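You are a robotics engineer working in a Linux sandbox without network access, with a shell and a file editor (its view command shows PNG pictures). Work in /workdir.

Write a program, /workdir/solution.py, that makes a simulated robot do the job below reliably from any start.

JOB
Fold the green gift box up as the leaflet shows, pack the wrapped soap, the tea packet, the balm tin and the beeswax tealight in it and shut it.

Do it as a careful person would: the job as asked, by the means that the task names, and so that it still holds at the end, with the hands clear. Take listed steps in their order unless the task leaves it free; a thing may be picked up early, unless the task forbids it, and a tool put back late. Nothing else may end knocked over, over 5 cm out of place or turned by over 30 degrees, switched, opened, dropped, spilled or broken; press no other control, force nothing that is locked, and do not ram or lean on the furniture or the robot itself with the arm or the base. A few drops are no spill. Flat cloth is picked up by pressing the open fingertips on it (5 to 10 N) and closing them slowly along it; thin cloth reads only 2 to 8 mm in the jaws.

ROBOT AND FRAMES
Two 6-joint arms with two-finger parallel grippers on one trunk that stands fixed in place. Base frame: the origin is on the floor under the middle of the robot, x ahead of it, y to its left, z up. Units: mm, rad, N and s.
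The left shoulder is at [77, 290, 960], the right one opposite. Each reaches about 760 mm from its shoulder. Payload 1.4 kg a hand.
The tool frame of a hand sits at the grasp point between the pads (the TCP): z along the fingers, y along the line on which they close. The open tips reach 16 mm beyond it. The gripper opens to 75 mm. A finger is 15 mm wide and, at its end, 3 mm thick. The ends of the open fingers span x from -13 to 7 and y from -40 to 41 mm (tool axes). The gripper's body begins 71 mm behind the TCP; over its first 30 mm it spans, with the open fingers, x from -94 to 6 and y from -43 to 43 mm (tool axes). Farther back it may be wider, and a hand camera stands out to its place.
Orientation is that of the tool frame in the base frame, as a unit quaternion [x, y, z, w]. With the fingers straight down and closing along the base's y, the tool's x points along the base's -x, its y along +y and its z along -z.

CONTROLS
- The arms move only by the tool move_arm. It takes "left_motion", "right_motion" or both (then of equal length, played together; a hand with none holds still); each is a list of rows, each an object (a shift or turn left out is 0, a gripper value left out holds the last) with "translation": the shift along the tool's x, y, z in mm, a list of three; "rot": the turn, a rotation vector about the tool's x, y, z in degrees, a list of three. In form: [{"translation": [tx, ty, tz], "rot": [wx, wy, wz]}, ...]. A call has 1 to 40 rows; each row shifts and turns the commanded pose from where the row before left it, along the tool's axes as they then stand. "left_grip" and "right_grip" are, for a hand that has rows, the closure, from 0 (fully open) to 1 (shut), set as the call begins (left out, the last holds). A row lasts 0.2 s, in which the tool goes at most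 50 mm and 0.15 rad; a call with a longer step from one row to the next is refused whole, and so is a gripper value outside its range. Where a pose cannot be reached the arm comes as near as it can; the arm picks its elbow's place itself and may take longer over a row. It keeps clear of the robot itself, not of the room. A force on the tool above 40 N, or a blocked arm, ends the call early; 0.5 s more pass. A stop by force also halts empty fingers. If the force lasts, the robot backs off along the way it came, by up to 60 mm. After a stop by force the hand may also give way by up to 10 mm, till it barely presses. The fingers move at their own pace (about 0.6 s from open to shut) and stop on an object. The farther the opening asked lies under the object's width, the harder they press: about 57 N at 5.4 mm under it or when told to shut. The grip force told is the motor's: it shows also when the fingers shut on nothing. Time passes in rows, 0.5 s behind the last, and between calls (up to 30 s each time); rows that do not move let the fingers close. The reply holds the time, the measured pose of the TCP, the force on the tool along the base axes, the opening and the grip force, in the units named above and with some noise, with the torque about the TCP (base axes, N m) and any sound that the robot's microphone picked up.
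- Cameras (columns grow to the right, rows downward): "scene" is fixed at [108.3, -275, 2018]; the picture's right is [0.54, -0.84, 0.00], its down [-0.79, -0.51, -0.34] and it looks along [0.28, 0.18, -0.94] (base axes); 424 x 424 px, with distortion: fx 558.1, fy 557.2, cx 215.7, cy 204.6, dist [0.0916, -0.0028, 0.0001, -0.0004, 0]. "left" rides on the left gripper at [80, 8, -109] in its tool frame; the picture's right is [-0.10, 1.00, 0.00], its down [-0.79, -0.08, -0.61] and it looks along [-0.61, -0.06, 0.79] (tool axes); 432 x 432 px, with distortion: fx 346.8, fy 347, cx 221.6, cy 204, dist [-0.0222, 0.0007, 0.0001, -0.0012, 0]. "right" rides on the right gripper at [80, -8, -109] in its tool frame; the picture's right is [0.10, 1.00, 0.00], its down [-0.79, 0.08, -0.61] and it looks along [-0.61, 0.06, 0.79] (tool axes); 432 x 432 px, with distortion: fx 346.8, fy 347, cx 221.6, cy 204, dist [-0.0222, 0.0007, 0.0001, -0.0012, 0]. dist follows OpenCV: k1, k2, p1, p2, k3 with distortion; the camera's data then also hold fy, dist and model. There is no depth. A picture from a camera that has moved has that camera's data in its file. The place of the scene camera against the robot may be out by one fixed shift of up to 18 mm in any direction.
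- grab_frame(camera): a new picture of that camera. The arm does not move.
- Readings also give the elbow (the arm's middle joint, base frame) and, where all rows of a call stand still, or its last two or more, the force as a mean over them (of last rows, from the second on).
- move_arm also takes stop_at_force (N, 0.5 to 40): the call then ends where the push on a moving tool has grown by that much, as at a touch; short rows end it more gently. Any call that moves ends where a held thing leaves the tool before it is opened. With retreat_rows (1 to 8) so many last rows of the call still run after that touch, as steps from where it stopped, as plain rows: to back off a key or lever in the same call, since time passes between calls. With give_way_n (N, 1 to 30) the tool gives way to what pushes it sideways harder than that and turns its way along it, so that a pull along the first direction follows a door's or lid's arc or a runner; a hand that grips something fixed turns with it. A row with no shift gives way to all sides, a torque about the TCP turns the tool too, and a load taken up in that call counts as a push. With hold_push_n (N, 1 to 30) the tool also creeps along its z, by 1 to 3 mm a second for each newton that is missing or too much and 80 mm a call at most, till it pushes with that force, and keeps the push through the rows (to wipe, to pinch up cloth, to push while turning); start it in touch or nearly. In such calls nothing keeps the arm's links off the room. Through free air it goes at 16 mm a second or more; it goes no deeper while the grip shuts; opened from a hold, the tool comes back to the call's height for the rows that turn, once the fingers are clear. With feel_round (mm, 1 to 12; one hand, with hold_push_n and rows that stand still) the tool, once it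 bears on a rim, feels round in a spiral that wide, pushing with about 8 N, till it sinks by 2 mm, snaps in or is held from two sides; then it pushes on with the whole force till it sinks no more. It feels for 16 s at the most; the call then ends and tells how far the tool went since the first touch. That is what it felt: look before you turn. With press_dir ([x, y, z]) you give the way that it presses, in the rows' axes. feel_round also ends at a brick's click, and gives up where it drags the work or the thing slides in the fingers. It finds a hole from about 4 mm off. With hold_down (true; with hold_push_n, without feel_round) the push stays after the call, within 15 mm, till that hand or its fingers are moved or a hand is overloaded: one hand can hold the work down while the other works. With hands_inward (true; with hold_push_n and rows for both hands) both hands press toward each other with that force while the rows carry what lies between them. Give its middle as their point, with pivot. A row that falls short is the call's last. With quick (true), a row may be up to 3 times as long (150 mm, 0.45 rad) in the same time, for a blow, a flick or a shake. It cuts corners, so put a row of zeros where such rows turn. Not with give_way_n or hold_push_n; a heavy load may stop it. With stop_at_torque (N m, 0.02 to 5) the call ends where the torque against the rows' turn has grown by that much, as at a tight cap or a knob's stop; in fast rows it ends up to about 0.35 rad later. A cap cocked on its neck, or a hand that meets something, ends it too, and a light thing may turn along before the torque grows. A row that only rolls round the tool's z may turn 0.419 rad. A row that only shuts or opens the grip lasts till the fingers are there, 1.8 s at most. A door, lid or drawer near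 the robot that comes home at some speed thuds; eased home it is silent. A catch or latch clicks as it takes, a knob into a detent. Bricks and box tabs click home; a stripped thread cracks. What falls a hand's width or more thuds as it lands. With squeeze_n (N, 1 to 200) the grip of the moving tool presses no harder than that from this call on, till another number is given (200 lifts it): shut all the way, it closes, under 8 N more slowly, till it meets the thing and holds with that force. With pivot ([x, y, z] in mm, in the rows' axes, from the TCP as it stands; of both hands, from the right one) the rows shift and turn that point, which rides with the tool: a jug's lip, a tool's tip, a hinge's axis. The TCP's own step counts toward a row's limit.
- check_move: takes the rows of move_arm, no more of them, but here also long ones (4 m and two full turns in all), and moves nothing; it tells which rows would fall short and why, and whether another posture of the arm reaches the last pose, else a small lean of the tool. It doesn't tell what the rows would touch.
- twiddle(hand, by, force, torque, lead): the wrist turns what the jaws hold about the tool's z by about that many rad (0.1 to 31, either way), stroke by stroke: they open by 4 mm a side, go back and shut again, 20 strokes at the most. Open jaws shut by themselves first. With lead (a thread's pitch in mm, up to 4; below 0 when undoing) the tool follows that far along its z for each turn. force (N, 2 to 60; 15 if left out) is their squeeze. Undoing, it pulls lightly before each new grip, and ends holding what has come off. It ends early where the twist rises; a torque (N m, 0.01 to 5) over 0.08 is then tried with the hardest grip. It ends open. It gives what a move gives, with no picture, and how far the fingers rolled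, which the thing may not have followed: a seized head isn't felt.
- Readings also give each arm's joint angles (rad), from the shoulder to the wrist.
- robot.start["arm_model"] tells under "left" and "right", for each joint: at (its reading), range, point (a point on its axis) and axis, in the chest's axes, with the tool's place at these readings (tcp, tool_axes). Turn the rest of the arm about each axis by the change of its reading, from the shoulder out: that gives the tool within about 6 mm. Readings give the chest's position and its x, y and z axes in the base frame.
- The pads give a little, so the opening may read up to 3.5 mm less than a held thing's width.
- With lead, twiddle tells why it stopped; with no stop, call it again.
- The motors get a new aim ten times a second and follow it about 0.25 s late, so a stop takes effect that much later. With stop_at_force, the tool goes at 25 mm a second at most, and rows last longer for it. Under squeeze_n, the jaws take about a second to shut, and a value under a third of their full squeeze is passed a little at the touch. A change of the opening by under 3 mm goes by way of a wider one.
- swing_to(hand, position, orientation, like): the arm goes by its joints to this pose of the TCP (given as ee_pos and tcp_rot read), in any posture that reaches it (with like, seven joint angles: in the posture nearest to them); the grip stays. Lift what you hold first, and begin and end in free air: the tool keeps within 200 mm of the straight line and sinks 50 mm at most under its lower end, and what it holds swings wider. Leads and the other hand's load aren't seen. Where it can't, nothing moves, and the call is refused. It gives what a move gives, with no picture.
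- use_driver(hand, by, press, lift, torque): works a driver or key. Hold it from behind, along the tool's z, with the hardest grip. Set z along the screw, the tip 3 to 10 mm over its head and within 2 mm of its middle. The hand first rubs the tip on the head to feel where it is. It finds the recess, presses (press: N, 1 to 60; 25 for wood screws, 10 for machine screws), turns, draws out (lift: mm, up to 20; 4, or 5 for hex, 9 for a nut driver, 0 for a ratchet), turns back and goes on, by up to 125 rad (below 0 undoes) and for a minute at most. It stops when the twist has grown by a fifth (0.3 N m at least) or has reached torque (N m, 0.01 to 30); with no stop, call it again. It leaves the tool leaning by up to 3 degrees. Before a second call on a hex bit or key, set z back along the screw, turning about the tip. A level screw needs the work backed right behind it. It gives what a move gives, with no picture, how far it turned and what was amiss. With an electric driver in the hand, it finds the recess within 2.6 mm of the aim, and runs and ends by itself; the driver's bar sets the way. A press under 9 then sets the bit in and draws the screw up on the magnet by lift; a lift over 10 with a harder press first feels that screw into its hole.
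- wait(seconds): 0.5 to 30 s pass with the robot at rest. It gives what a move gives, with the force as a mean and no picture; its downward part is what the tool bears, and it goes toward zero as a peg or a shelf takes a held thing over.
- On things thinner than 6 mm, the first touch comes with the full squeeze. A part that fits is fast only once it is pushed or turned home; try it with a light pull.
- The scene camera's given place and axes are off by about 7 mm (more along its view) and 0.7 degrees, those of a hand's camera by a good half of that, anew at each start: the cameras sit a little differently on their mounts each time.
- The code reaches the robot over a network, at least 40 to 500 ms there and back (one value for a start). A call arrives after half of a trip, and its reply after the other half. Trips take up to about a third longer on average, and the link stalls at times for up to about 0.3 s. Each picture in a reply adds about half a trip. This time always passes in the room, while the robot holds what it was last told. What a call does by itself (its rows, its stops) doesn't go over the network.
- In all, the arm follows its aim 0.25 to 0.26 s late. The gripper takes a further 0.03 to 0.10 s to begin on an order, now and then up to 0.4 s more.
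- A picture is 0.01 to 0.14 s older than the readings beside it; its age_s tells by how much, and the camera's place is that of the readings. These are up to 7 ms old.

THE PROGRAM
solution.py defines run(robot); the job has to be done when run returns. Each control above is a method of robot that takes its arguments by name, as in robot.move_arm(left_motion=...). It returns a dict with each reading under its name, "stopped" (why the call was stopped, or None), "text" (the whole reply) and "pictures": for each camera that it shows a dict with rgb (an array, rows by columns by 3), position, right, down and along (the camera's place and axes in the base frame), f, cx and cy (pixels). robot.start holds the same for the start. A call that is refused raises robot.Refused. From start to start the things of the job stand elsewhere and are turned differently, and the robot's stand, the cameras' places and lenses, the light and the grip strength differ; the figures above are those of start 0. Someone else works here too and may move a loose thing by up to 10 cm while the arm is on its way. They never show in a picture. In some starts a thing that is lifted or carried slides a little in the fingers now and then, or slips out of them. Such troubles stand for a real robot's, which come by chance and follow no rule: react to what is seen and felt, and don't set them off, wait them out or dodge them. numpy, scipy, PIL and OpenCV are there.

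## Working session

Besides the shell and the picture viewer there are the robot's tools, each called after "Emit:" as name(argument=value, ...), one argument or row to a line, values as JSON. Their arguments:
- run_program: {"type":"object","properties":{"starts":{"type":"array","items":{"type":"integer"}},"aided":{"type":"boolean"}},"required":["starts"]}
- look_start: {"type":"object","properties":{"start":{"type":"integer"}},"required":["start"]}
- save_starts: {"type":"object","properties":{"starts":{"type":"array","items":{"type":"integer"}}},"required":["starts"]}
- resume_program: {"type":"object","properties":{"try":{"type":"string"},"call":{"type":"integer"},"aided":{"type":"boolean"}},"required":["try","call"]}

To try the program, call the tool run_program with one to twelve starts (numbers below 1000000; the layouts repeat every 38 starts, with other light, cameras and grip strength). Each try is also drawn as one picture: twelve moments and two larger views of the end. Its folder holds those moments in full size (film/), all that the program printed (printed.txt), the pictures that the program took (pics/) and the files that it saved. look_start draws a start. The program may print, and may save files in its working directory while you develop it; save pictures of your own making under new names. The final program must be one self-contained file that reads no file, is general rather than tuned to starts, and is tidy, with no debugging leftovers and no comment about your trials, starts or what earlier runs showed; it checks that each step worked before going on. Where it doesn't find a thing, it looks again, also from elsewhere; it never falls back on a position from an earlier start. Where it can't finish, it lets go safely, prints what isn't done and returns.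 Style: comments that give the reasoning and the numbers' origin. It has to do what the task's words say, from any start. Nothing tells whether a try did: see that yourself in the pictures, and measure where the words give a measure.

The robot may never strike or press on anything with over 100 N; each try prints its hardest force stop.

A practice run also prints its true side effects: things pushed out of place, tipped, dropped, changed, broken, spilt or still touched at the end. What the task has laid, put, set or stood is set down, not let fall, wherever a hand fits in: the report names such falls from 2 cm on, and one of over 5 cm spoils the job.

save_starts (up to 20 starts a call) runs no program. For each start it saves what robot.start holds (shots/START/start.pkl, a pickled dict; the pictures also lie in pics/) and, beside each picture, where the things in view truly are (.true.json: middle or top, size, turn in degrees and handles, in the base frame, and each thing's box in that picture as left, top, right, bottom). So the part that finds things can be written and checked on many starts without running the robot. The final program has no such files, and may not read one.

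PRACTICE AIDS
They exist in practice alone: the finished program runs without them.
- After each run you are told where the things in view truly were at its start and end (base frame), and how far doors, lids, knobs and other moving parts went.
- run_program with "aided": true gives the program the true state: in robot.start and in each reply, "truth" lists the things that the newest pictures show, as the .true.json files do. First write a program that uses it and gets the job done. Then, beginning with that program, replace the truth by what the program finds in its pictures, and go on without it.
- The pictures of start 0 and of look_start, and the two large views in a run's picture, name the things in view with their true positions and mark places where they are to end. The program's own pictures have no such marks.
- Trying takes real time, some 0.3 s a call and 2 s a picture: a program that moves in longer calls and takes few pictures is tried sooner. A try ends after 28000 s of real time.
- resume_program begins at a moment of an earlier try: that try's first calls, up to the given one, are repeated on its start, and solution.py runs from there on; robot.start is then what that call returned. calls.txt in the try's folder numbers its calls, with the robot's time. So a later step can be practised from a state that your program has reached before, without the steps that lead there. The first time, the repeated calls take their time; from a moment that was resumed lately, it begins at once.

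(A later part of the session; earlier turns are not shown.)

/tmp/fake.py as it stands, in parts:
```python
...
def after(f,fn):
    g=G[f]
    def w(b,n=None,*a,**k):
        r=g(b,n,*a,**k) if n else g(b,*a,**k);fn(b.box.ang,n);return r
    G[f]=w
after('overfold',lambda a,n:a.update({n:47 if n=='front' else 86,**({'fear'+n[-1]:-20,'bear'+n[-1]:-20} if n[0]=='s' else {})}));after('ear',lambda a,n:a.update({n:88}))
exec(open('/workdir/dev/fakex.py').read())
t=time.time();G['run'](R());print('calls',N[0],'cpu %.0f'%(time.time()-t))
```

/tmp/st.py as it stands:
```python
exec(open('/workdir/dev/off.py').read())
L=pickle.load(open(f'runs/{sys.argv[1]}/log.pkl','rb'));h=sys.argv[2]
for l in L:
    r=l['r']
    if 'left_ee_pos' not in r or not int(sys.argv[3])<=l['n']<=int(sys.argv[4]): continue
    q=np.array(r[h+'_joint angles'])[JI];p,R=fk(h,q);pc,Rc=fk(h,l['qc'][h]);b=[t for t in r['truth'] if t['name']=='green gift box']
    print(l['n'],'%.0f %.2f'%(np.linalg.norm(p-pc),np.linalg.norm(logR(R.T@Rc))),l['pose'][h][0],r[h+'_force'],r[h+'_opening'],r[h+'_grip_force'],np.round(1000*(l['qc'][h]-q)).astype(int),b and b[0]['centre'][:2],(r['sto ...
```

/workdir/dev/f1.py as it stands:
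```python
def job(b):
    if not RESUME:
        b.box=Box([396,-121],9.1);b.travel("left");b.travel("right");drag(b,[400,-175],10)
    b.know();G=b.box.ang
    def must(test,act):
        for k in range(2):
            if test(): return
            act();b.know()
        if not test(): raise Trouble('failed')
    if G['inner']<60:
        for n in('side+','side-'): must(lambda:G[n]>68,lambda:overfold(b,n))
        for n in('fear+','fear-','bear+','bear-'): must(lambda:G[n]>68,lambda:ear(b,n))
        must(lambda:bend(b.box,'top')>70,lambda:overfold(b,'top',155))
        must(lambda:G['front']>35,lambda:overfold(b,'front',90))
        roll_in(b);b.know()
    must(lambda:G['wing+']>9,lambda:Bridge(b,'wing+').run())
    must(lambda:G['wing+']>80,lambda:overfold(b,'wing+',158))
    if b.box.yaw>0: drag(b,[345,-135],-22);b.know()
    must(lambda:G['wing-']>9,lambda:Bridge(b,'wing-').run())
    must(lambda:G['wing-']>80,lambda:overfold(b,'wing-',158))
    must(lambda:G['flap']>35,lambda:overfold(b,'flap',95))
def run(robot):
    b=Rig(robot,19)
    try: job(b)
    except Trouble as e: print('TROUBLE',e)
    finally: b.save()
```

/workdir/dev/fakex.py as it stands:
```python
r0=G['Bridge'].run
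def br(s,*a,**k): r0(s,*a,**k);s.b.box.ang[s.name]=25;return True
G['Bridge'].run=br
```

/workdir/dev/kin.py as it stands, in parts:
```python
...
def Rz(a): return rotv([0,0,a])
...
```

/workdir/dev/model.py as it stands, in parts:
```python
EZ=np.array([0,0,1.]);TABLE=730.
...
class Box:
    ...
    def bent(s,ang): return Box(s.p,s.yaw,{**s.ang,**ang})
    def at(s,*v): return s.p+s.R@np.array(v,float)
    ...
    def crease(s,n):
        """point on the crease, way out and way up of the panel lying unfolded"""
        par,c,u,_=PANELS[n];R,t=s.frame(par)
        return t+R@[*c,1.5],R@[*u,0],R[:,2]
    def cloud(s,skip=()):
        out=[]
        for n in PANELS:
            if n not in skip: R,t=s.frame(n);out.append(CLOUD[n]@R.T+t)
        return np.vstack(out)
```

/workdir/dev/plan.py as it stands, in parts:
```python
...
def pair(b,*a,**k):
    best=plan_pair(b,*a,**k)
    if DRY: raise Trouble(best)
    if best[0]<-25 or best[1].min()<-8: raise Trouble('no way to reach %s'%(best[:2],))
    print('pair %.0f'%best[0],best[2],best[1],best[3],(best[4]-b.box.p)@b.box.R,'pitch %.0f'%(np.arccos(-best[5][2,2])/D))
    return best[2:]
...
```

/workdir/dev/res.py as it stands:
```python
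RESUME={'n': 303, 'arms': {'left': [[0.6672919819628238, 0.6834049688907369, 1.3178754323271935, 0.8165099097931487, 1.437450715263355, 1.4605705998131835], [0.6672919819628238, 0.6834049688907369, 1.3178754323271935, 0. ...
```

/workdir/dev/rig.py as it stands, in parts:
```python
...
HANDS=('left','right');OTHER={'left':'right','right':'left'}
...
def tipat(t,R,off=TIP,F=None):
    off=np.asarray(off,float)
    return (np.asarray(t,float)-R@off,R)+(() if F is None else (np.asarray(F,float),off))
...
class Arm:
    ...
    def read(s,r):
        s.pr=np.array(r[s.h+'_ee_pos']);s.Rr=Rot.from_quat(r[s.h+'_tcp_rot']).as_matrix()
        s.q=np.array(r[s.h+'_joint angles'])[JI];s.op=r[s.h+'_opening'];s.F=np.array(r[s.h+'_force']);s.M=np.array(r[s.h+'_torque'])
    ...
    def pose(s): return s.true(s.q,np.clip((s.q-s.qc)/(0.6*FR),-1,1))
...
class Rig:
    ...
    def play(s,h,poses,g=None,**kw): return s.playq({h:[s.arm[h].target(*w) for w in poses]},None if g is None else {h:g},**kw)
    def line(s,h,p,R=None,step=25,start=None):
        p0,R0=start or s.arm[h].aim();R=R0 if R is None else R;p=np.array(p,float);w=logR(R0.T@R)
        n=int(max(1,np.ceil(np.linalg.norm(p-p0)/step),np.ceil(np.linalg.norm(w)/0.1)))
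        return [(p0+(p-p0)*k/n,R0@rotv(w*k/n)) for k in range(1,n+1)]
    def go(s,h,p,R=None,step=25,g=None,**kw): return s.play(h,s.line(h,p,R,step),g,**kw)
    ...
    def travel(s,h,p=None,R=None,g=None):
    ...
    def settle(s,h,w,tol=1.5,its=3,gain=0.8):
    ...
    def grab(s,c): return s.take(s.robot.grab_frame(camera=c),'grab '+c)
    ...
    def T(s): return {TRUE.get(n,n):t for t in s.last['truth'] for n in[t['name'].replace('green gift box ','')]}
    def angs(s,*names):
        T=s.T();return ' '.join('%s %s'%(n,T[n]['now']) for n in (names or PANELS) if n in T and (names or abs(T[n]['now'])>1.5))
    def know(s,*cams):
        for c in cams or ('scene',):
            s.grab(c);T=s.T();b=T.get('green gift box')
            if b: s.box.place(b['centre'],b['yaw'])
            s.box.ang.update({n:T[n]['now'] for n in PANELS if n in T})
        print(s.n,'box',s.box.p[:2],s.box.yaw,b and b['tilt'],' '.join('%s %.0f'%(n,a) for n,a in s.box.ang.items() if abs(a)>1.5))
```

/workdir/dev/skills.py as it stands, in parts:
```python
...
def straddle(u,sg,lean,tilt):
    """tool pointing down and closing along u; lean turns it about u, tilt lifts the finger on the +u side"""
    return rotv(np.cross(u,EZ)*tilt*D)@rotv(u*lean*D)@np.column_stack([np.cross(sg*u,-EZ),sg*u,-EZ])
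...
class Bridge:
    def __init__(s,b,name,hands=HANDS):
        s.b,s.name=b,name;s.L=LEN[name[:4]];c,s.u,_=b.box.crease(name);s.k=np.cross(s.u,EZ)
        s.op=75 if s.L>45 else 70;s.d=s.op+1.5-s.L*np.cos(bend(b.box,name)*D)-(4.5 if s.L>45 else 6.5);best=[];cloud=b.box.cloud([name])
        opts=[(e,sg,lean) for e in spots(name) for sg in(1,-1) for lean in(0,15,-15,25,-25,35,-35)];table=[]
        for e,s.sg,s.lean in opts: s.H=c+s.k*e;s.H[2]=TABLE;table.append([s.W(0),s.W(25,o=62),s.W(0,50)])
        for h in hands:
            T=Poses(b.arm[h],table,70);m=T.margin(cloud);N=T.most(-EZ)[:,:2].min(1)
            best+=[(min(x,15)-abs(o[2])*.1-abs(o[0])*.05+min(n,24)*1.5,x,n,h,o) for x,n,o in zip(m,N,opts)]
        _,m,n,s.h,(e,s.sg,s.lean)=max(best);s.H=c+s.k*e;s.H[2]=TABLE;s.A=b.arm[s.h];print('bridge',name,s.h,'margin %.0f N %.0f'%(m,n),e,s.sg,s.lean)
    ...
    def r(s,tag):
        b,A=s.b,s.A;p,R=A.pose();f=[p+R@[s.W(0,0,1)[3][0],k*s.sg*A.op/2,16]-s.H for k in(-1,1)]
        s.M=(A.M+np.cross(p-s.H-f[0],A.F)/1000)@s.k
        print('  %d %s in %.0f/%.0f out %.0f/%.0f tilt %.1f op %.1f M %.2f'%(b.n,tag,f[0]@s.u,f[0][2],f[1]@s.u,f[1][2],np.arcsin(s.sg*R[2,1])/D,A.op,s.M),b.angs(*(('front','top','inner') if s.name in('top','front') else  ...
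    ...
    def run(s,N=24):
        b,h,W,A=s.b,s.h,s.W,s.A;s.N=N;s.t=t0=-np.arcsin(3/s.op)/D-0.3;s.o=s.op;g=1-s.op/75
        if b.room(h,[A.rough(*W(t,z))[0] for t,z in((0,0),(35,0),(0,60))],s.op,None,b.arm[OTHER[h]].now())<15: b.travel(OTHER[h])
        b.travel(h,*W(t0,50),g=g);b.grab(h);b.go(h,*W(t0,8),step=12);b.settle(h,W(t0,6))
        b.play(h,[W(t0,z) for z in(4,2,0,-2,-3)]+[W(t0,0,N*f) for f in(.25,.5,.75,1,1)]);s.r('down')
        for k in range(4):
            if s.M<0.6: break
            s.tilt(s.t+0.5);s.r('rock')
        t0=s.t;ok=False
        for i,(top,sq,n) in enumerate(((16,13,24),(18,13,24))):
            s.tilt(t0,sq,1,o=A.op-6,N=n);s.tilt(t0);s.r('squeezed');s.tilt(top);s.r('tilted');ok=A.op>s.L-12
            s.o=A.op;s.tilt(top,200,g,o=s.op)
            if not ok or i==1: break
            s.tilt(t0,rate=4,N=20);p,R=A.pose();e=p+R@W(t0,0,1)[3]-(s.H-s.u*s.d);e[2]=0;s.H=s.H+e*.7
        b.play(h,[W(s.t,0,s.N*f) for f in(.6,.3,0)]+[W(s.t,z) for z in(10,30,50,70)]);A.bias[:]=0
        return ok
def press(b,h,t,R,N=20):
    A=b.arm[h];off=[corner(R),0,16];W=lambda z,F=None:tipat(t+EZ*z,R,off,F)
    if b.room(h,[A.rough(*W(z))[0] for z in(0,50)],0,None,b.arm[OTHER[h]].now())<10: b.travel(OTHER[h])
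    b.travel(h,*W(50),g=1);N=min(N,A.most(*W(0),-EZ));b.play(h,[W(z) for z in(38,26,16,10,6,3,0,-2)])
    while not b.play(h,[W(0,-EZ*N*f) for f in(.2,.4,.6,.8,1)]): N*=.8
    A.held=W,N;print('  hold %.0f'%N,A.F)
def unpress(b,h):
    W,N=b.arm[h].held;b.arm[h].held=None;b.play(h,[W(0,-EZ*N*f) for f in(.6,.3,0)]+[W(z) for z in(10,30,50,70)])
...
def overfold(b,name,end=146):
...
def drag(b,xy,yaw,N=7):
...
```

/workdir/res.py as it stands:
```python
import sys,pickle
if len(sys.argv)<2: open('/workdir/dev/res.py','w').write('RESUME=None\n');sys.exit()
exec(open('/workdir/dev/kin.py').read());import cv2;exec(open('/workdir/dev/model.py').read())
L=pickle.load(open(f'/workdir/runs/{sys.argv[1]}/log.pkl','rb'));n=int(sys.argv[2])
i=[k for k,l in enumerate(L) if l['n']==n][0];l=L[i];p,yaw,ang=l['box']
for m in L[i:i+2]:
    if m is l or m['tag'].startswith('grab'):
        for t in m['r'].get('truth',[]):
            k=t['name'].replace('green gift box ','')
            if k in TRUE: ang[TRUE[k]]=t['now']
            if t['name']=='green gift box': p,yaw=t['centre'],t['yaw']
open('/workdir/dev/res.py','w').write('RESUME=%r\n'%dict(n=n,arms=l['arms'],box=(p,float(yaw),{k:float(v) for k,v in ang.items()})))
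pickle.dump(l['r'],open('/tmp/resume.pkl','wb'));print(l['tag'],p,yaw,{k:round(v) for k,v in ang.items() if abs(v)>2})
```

```bash
cd /workdir; head -62 runs/039_start19/printed.txt | cut -c1-170;  python3 /tmp/st.py 039_start19 left 429 445; python3 /tmp/st.py 039_start19 left 470 477
```

```text
304 box [ 404. -165.] 9.0 0 front 89 top 85 inner 94 side+ 89 fear+ 90 bear+ 85 side- 90 fear- 90 bear- 77
bridge wing+ left margin 24 N 12 0 1 -15
  311 down in -17/4 out 52/2 tilt -1.8 op 69.2 M 1.14 wing+ 0.3
  312 rock in -17/3 out 52/2 tilt -1.1 op 69.9 M -0.08 wing+ 0.3
  314 squeezed in -18/3 out 40/2 tilt -1.0 op 57.9 M -0.02 wing+ 1.3
  315 tilted in -14/4 out 33/18 tilt 17.6 op 48.8 M 0.13 wing+ 9.2
  319 squeezed in -15/3 out 37/2 tilt -1.7 op 51.7 M -0.06 wing+ 8.0
  320 tilted in -14/4 out 29/19 tilt 19.2 op 46.1 M -0.16 wing+ 35.0
323 box [ 406. -164.] 9.0 0 front 89 top 85 inner 94 side+ 89 fear+ 90 bear+ 85 wing+ 12 side- 90 fear- 90 bear- 77
pair -9 left [ 1.2 20.6 -2.8] (-15, 1, -30, -10) [-32. 195.   3.] pitch 25
  hold 19 [ 3.9  2.1 14.2]
  333 touch tip [39.3  2.7] wing+ 12.1 [406.0, -164.0, 732.0]
  334 aim [33.2 19.2] tip [35.  12.2] wing+ 26.9 [406.0, -164.0, 732.0]
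  335 aim [18.7 30.3] tip [27.9 22.7] wing+ 44.1 [406.0, -164.0, 732.0]
  337 aim [-4.  30.7] tip [-4.8 34.4] wing+ 96.4 [406.0, -164.0, 732.0]
  338 aim [-18.9  24.6] tip [-19.7  22.8] wing+ 134.1 [406.0, -164.0, 732.0]
  343 aim [-28.2  12.9] tip [-27.5  12.6] wing+ 164.2 [406.0, -164.0, 732.0]
346 box [ 406. -165.] 9.0 0 front 89 top 85 inner 94 side+ 89 fear+ 90 bear+ 85 wing+ 95 side- 90 fear- 90 bear- 77
drag left 15.68627182098587
drag right 15.449369646983346
353 box [ 385. -147.] -4.0 0 front 89 top 85 inner 94 side+ 89 fear+ 90 bear+ 85 wing+ 94 side- 90 fear- 90 bear- 77
bridge wing- right margin 21 N 20 0 1 -15
travel left tight -1
  361 down in -18/-1 out 51/-3 tilt -1.7 op 69.2 M 0.60 wing- 0.4
  363 squeezed in -18/-0 out 47/-2 tilt -1.7 op 65.5 M -0.01 wing- 0.6
  364 tilted in -18/1 out 42/18 tilt 16.0 op 61.9 M -0.36 wing- 29.6
  368 squeezed in -15/0 out 47/-1 tilt -1.5 op 62.5 M -0.12 wing- 9.5
  369 tilted in -15/2 out 40/20 tilt 18.4 op 57.8 M -0.33 wing- 41.6
372 box [ 382. -147.] -3.0 0 front 89 top 85 inner 94 side+ 89 fear+ 90 bear+ 85 wing+ 94 side- 90 fear- 90 bear- 77 wing- 16
pair -14 left [-1.9  5.2 -2.5] (0, -1, 30, -10) [ 32. 165.   3.] pitch 32
  hold 19 [-0.3  0.  14.6]
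  382 touch tip [62.5  1.9] wing- 15.8 [382.0, -147.0, 732.0]
  383 aim [33.2 16.6] tip [31.6 15.6] wing- 22.7 [390.0, -150.0, 732.0]
  384 aim [18.7 27.6] tip [27.9 22.7] wing- 33.2 [390.0, -150.0, 732.0]
  386 aim [-4.  30.7] tip [12.4 28.8] wing- 44.4 [395.0, -149.0, 732.0]
388 STOPPED stopped in row 2 (left hand): the arm was blocked (hand on something outside); the commanded pose is now the measured one
  388 aim [-18.9  24.6] tip [ 1.2 13.2] wing- 18.2 [400.0, -145.0, 732.0]
  394 aim [-28.2  12.9] tip [-29.2  14.4] wing- 24.5 [429.0, -155.0, 732.0]
397 box [ 423. -154.] -8.0 0 front 89 top 85 inner 94 side+ 89 fear+ 90 bear+ 85 wing+ 94 side- 90 fear- 90 bear- 77 wing- 20
pair -8 right [11.4  5.3  6.6] (0, 1, -30, -20) [ 32. 225.   3.] pitch 32
  hold 20 [-0.8  0.1 15. ]
  408 touch tip [40.1  2.4] wing- 19.7 [423.0, -154.0, 732.0]
  409 aim [33.2 16. ] tip [33.9 13.2] wing- 37.1 [423.0, -154.0, 732.0]
  410 aim [18.7 27.1] tip [28.5 18.9] wing- 47.5 [423.0, -154.0, 732.0]
  412 aim [-4.  30.7] tip [-1.5 29.2] wing- 97.9 [424.0, -154.0, 732.0]
  414 aim [-18.9  24.6] tip [-16.   20.8] wing- 130.9 [424.0, -154.0, 732.0]
  420 aim [-28.2  12.9] tip [-28.8  12.4] wing- 157.9 [424.0, -154.0, 732.0]
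423 box [ 424. -154.] -8.0 0 front 89 top 85 inner 94 side+ 89 fear+ 90 bear+ 85 wing+ 94 side- 90 fear- 90 bear- 77 wing- 94
pair 2 left [29.3 10.6  5.3] (0, 1, -15, -10) [  0. 148.   3.] pitch 10
  hold 19 [ 1.1  0.2 14.9]
  432 edge tip [41.3  1.7] flap 0.2 [424.0, -154.0, 731.0]
  433 lift tip [-19.2  26.7] flap 0.0 [424.0, -154.0, 732.0]
  436 back tip [53.9  1.8] flap 0.0 [424.0, -154.0, 732.0]
  437 edge tip [40.4  1.8] flap -0.0 [424.0, -154.0, 731.0]
  438 lift tip [29.7 13.5] flap -0.0 [423.0, -154.0, 732.0]
  442 back tip [55.7  1.9] flap 0.0 [423.0, -154.0, 732.0]
  443 edge tip [40.5  0.7] flap -0.1 [423.0, -154.0, 731.0]
  444 lift tip [37.8  9.6] flap 11.9 [423.0, -155.0, 732.0]
  448 back tip [56.2  1.3] flap 0.0 [423.0, -155.0, 732.0]
  449 touch tip [40.3  1.7] flap -0.0 [423.0, -155.0, 732.0]
  450 aim [32.8 18.3] tip [38.7  8. ] flap 8.9 [423.0, -155.0, 731.0]
  451 aim [18.5 29.3] tip [-15.1  28.3] flap -0.0 [423.0, -155.0, 732.0]
430 16 0.03 [466.03 151.13 754.74] [1.0, 1.6, 2.5] 0.1 37.4 [ 11  29   9 -13 -11   8] [424.0, -154.0] 
431 8 0.03 [468.45 149.72 751.9 ] [-5.0, 1.9, 1.5] 0.1 37.4 [ 12  26 -16  -4  16 -16] [424.0, -154.0] 
432 44 0.12 [465.7  135.3  749.37] [-3.0, 9.6, 7.9] 0.1 37.5 [  52   49   -5  -22 -109   35] [424.0, -154.0] 
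433 18 0.03 [450.83  78.2  773.55] [-0.3, 0.2, -3.4] 0.1 37.7 [  1 -27 -17  18 -14   8] [424.0, -154.0] 
434 17 0.03 [463.71 147.87 749.52] [1.0, 1.9, 6.2] 0.1 36.9 [  9  29  11 -12  -4  -2] [424.0, -154.0] 
435 10 0.03 [464.29 148.05 749.47] [-6.3, 2.4, 1.5] 0.1 37.7 [  9  32 -21 -14  12 -23] [424.0, -154.0] 
436 11 0.04 [465.38 147.96 749.48] [-6.2, 2.8, 3.5] 0.1 37.0 [  9  32 -22 -19  12 -27] [424.0, -154.0] 
437 42 0.12 [464.01 134.59 749.41] [-4.6, 10.1, 8.9] 0.1 37.0 [  47   50   -3  -38 -106   35] [424.0, -154.0] 
438 57 0.14 [461.07 124.44 760.99] [0.5, 3.7, -2.9] 0.1 38.1 [  61  -39  -25   -8 -113   48] [423.0, -154.0] 
439 17 0.03 [465.97 150.45 749.11] [-1.0, 2.6, 5.5] 0.1 37.3 [13 32  6 -7 -4 -2] [423.0, -154.0] 
440 11 0.04 [465.96 149.26 749.16] [-5.7, 2.8, 2.8] 0.1 37.3 [ 14  30 -14   6   9 -20] [423.0, -154.0] 
441 12 0.04 [465.99 149.56 748.67] [-6.6, 2.7, 4.1] 0.1 37.6 [ 14  28 -12 -21 -16 -17] [423.0, -154.0] 
442 13 0.04 [466.41 149.53 749.52] [-4.3, 3.4, 4.1] 0.1 37.3 [ 14  30 -12 -28 -18 -15] [423.0, -154.0] 
443 42 0.12 [463.58 134.62 748.39] [-5.3, 9.8, 9.3] 0.1 37.0 [  47   51   -4  -36 -110   32] [423.0, -154.0] 
444 65 0.17 [463.63 131.74 757.31] [3.3, 10.2, -4.9] 0.1 37.3 [  68  -37  -38   11 -140   55] [423.0, -155.0] 
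445 19 0.04 [465.64 151.41 749.18] [0.1, 2.9, 6.0] 0.1 37.7 [15 35  6 -9 -5  0] [423.0, -155.0] 
470 39 0.12 [461.08 134.56 748.92] [-5.6, 10.6, 8.9] 0.1 37.3 [  46   35  -12  -30 -103   38] [423.0, -155.0] 
471 17 0.01 [460.97  76.19 785.94] [1.3, 0.3, -2.8] 0.1 37.1 [  6 -30 -21  39  -3   8] [423.0, -155.0] 
472 14 0.03 [457.98 150.76 749.63] [-1.1, 2.3, 6.2] 0.1 37.0 [ 11  27   7 -12  -2  -3] [423.0, -155.0] 
473 12 0.04 [458.32 150.7  749.76] [-7.5, 3.6, 6.8] 0.1 38.2 [ 16  34 -21 -29  -2 -19] [423.0, -155.0] 
474 16 0.04 [457.8  150.77 748.79] [-8.8, 4.6, 9.0] 0.1 37.5 [ 19  38 -26 -41  -4 -13] [423.0, -155.0] 
475 18 0.04 [459.29 149.   749.56] [-10.0, 6.6, 11.2] 0.1 37.5 [ 21  41 -25 -56  -2  17] [423.0, -155.0] 
476 42 0.13 [462.65 143.35 750.84] [0.4, -0.5, 0.0] 0.1 0.1 [ 48  44 -28 -70 -95  40] [423.0, -156.0] stopped in row 6 (left hand): the force on the tool passed i
477 25 0.06 [461.29  94.35 777.86] [-0.3, 0.9, -2.1] 0.1 0.1 [  9 -25 -24  -6 -12  19] [423.0, -156.0] 
```

View /workdir/runs/039_start19/film.png

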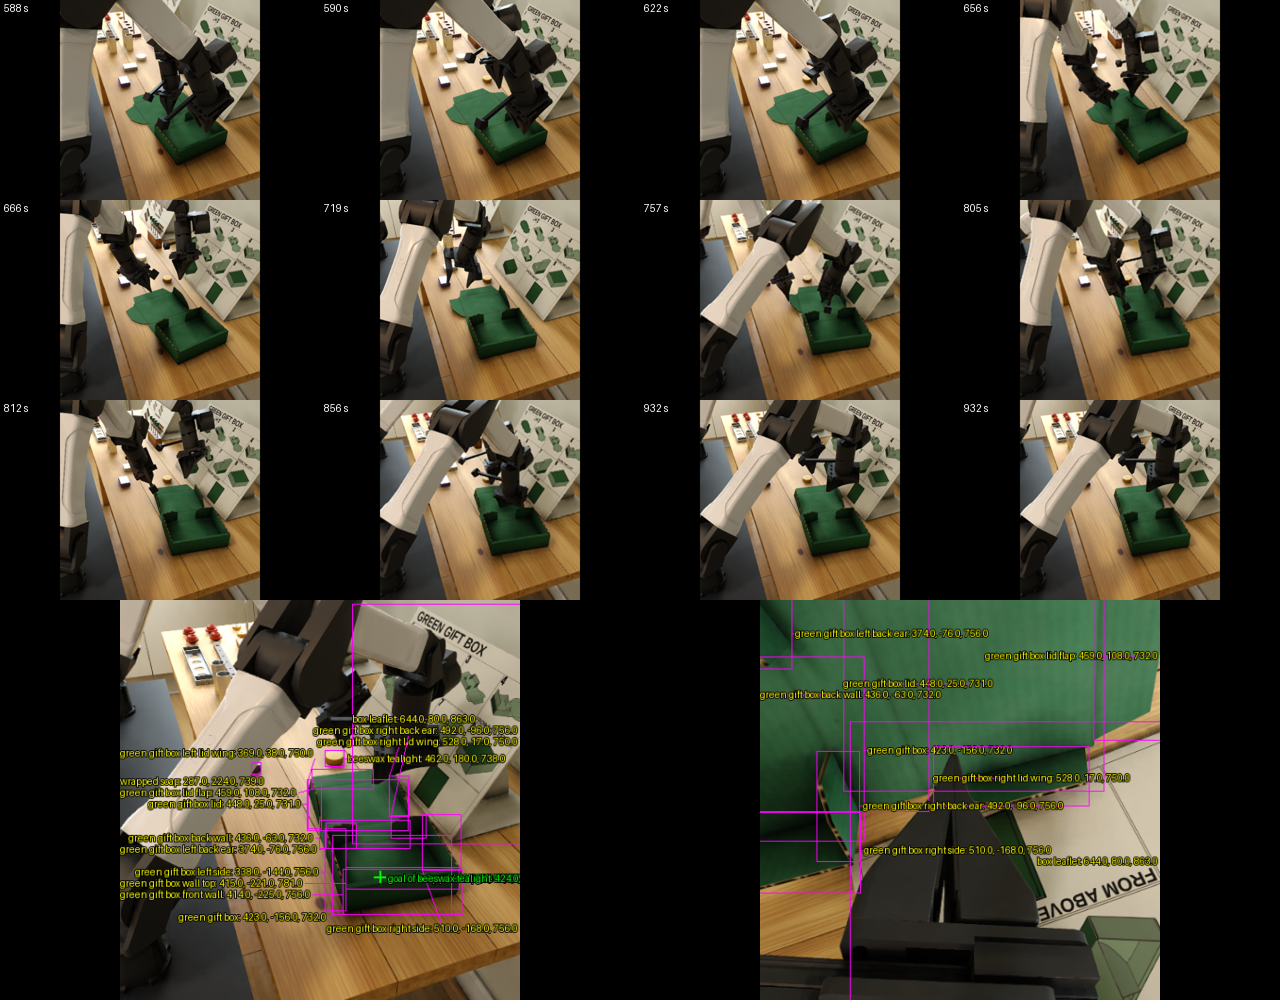

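```bash
cd /workdir; python3 - <<'E'
s=open('dev/skills.py').read()
s=s.replace("def __init__(s,b,name,hands=HANDS):\n        s.b,s.name=b,name;","def __init__(s,b,name,hands=HANDS,top=28):\n        s.b,s.name,s.top=b,name,top;")
s=s.replace("s.W(25,o=62)","s.W(top,o=62)")
a=s.index("        for i,(top,sq,n) in enumerate(");b=s.index("        b.play(h,[W(s.t,0,s.N*f) for f in(.6,.3,0)]")
s=s[:a]+'''        for i,top in enumerate((s.top-6,s.top,s.top,s.top)):
            s.tilt(t0,12,1,o=A.op-6,N=24);s.tilt(t0);s.r('squeezed');s.tilt(top);s.r('tilted');ok=A.op>s.L-6
            s.o=A.op;s.tilt(top,200,g,o=s.op)
            if not ok or i==3: break
            s.tilt(t0,rate=4,N=20);p,R=A.pose();e=p+R@W(t0,0,1)[3]-(s.H-s.u*s.d);e[2]=0;s.H=s.H+e*.7
'''+s[b:]
s+='''
def plane(B,name):
    c,u,_=B.crease(name);return c,u,np.cross(u,EZ)
def raise_lid(b):
    """closed fingers behind the flap take the lid up and round the back crease"""
    B=b.box;c,u,k=plane(B,'back');f=B.ang['flap']*D;E=np.array([177+41.5*np.cos(f),41.5*np.sin(f)])
    def tip(th):
        M=Rz(th*D)[:2,:2];e,r=M@E,M@[177,0];p=e if e[0]+.3*(r[1]-e[1])>r[0] else r
        return p+[0,-18 if th>10 else -12]
    def W(v,o,F=None):
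        e,sg,lean,tilt=o;R=straddle(u,sg,lean,tilt)
        return tipat(c+k*e+u*v[0]+EZ*v[1],R,[0,-sg*2,16],F)
    ths=[0,30,60,95];pre=tip(0)+[18,0];kin=('back','lid','flap','wing+','wing-')
    work=[(abs(lean)*.1+abs(tilt+15)*.2,[W(pre+[0,50],o),W(pre,o)]+[W(tip(t),o) for t in ths[1:]],o) for sg in(1,-1) for lean in(0,15,-15,30,-30) for tilt in(-30,-15,-5) for o in[(0,sg,lean,tilt)]]
    h,o,t,R=pair(b,work,0,[(14,B.at(x,y,3)) for x in(-30,0,30) for y in(-25,-10)],B.cloud(kin),np.vstack([B.bent({'back':t}).cloud() for t in ths]));A=b.arm[h]
    def say(tag):
        p,R=A.pose();v=p+R@TIP-c;print('  %d'%b.n,tag,'tip',np.array([v@u,v[2]]),b.angs('back','lid','flap'),b.T().get('green gift box',{}).get('centre'))
    press(b,OTHER[h],t,R);b.travel(h,*W(pre+[0,50],o),g=1);b.grab(h);b.go(h,*W(pre,o),step=12);b.settle(h,W(pre,o),3)
    push=lambda th:W(tip(th),o,-u*3+EZ*np.cos(th*D));b.play(h,b.line(h,*W(tip(0),o),step=5)+[push(0)]*2);say('touch');th=0
    for goal in(25,60,95):
        b.play(h,[push(x) for x in np.linspace(th,goal,2+int((goal-th)/4))[1:]]);th=goal;say('aim %s'%tip(th))
    b.settle(h,push(th),3,2);say('up');b.grab('scene');A.bias[:]=0
    b.play(h,[W(tip(x),o) for x in np.arange(90,39,-7)]+[W(tip(40)+[15,z],o) for z in(25,50,75)]);unpress(b,OTHER[h])
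'''
open('dev/skills.py','w').write(s)
s=open('dev/f1.py').read()
s=s.replace("    if b.box.yaw>0: drag(b,[345,-135],-22);b.know()\n","")
s=s.replace("    must(lambda:G['flap']>35,lambda:overfold(b,'flap',95))","    must(lambda:G['flap']>25,lambda:Bridge(b,'flap').run())\n    must(lambda:G['back']>25,lambda:raise_lid(b))")
open('dev/f1.py','w').write(s)
open('dev/fakex.py','w').write('''r0=G['Bridge'].run
def br(s,*a,**k): r0(s,*a,**k);s.b.box.ang[s.name]=51;return True
G['Bridge'].run=br
after('raise_lid',lambda a,n:a.update({'back':51,'lid':5}))
''')
E
python3 res.py 039_start19 422; ./mk.sh kin cam cal0 res model rig plan skills f1; python3 /tmp/fake.py 19 | grep -v "^  [0-9]"
```

```text
move [424.0, -154.0, 732.0] -8.0 {'front': 89, 'top': 85, 'inner': 94, 'side+': 89, 'fear+': 90, 'bear+': 85, 'wing+': 94, 'side-': 90, 'fear-': 90, 'bear-': 77, 'wing-': 94}
bridge flap left margin 21 N 19 0 1 -15
pair 10 left [37.7 14.8 20.3] (0, 1, -15, -30) [-30. -10.   3.] pitch 10
  hold 20 [-0.3 -0.7 -2.1]
calls 35 cpu 2
```

```bash
cd /workdir; ls; ls runs | tail -5; wc -l dev/*.py; cat dev/res.py | head -c 1500
```

```text
__pycache__
dev
mk.sh
mont.py
pics
res.py
runs
shots
solution.py
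start0
txt.py
035_start19
036_start19
037_start19
038_start19
039_start19
   36 dev/bot0.py
  125 dev/bot1.py
   39 dev/br.py
    1 dev/cal0.py
   19 dev/cam.py
   34 dev/col.py
   14 dev/e1.py
   37 dev/e10.py
   32 dev/e11.py
   53 dev/e12.py
   17 dev/e13.py
   36 dev/e14.py
   35 dev/e15.py
   19 dev/e16.py
   16 dev/e17.py
   29 dev/e2.py
   13 dev/e3.py
   19 dev/e4.py
   27 dev/e5.py
   35 dev/e6.py
   30 dev/e7.py
   34 dev/e8.py
   33 dev/e9.py
   26 dev/f1.py
   21 dev/f2.py
   23 dev/f3.py
    4 dev/fakex.py
   49 dev/fit0.py
   55 dev/kin.py
   46 dev/model.py
   36 dev/off.py
   61 dev/plan.py
    1 dev/res.py
  187 dev/rig.py
  198 dev/skills.py
 1440 total
RESUME={'n': 422, 'arms': {'left': [[0.3235025418789882, 1.0041066662486076, 0.9782125207081652, 0.9944591062347652, 1.011914264641875, -0.35931153685170214], [0.3356913320837746, 1.027502929650203, 0.9970851853341623, 0.9785864416087681, 1.0293105280434705, -0.3694946862052309], [-1.0, -1.0, -1.0, 1.0, -1.0, 0.5795496780074674], [0.0, 0.0, 0.0, 0.0, 0.0, 0.0]], 'right': [[0.9127452220330704, 0.511813561083482, 1.8755031243786393, 0.17892696436471872, 1.5886746612828029, -0.6898074974111554], [0.9081601977152266, 0.5352098244850775, 1.8943757890046364, 0.16305429973872157, 1.5775752314170104, -0.6984418719779988], [0.37616730133260745, -1.0, -1.0, 1.0, 0.6380352843343697, 0.49140485190623995], [0.0, 0.0, 0.0, 0.0, 0.0, 0.0]]}, 'box': ([424.0, -154.0, 732.0], -8.0, {'base': 0.0, 'front': 89.4, 'top': 85.2, 'inner': 94.2, 'back': -0.0, 'lid': 0.0, 'flap': 0.3, 'side+': 88.9, 'fear+': 89.6, 'bear+': 84.9, 'wing+': 94.4, 'side-': 90.2, 'fear-': 89.6, 'bear-': 76.7, 'wing-': 94.5})}
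```

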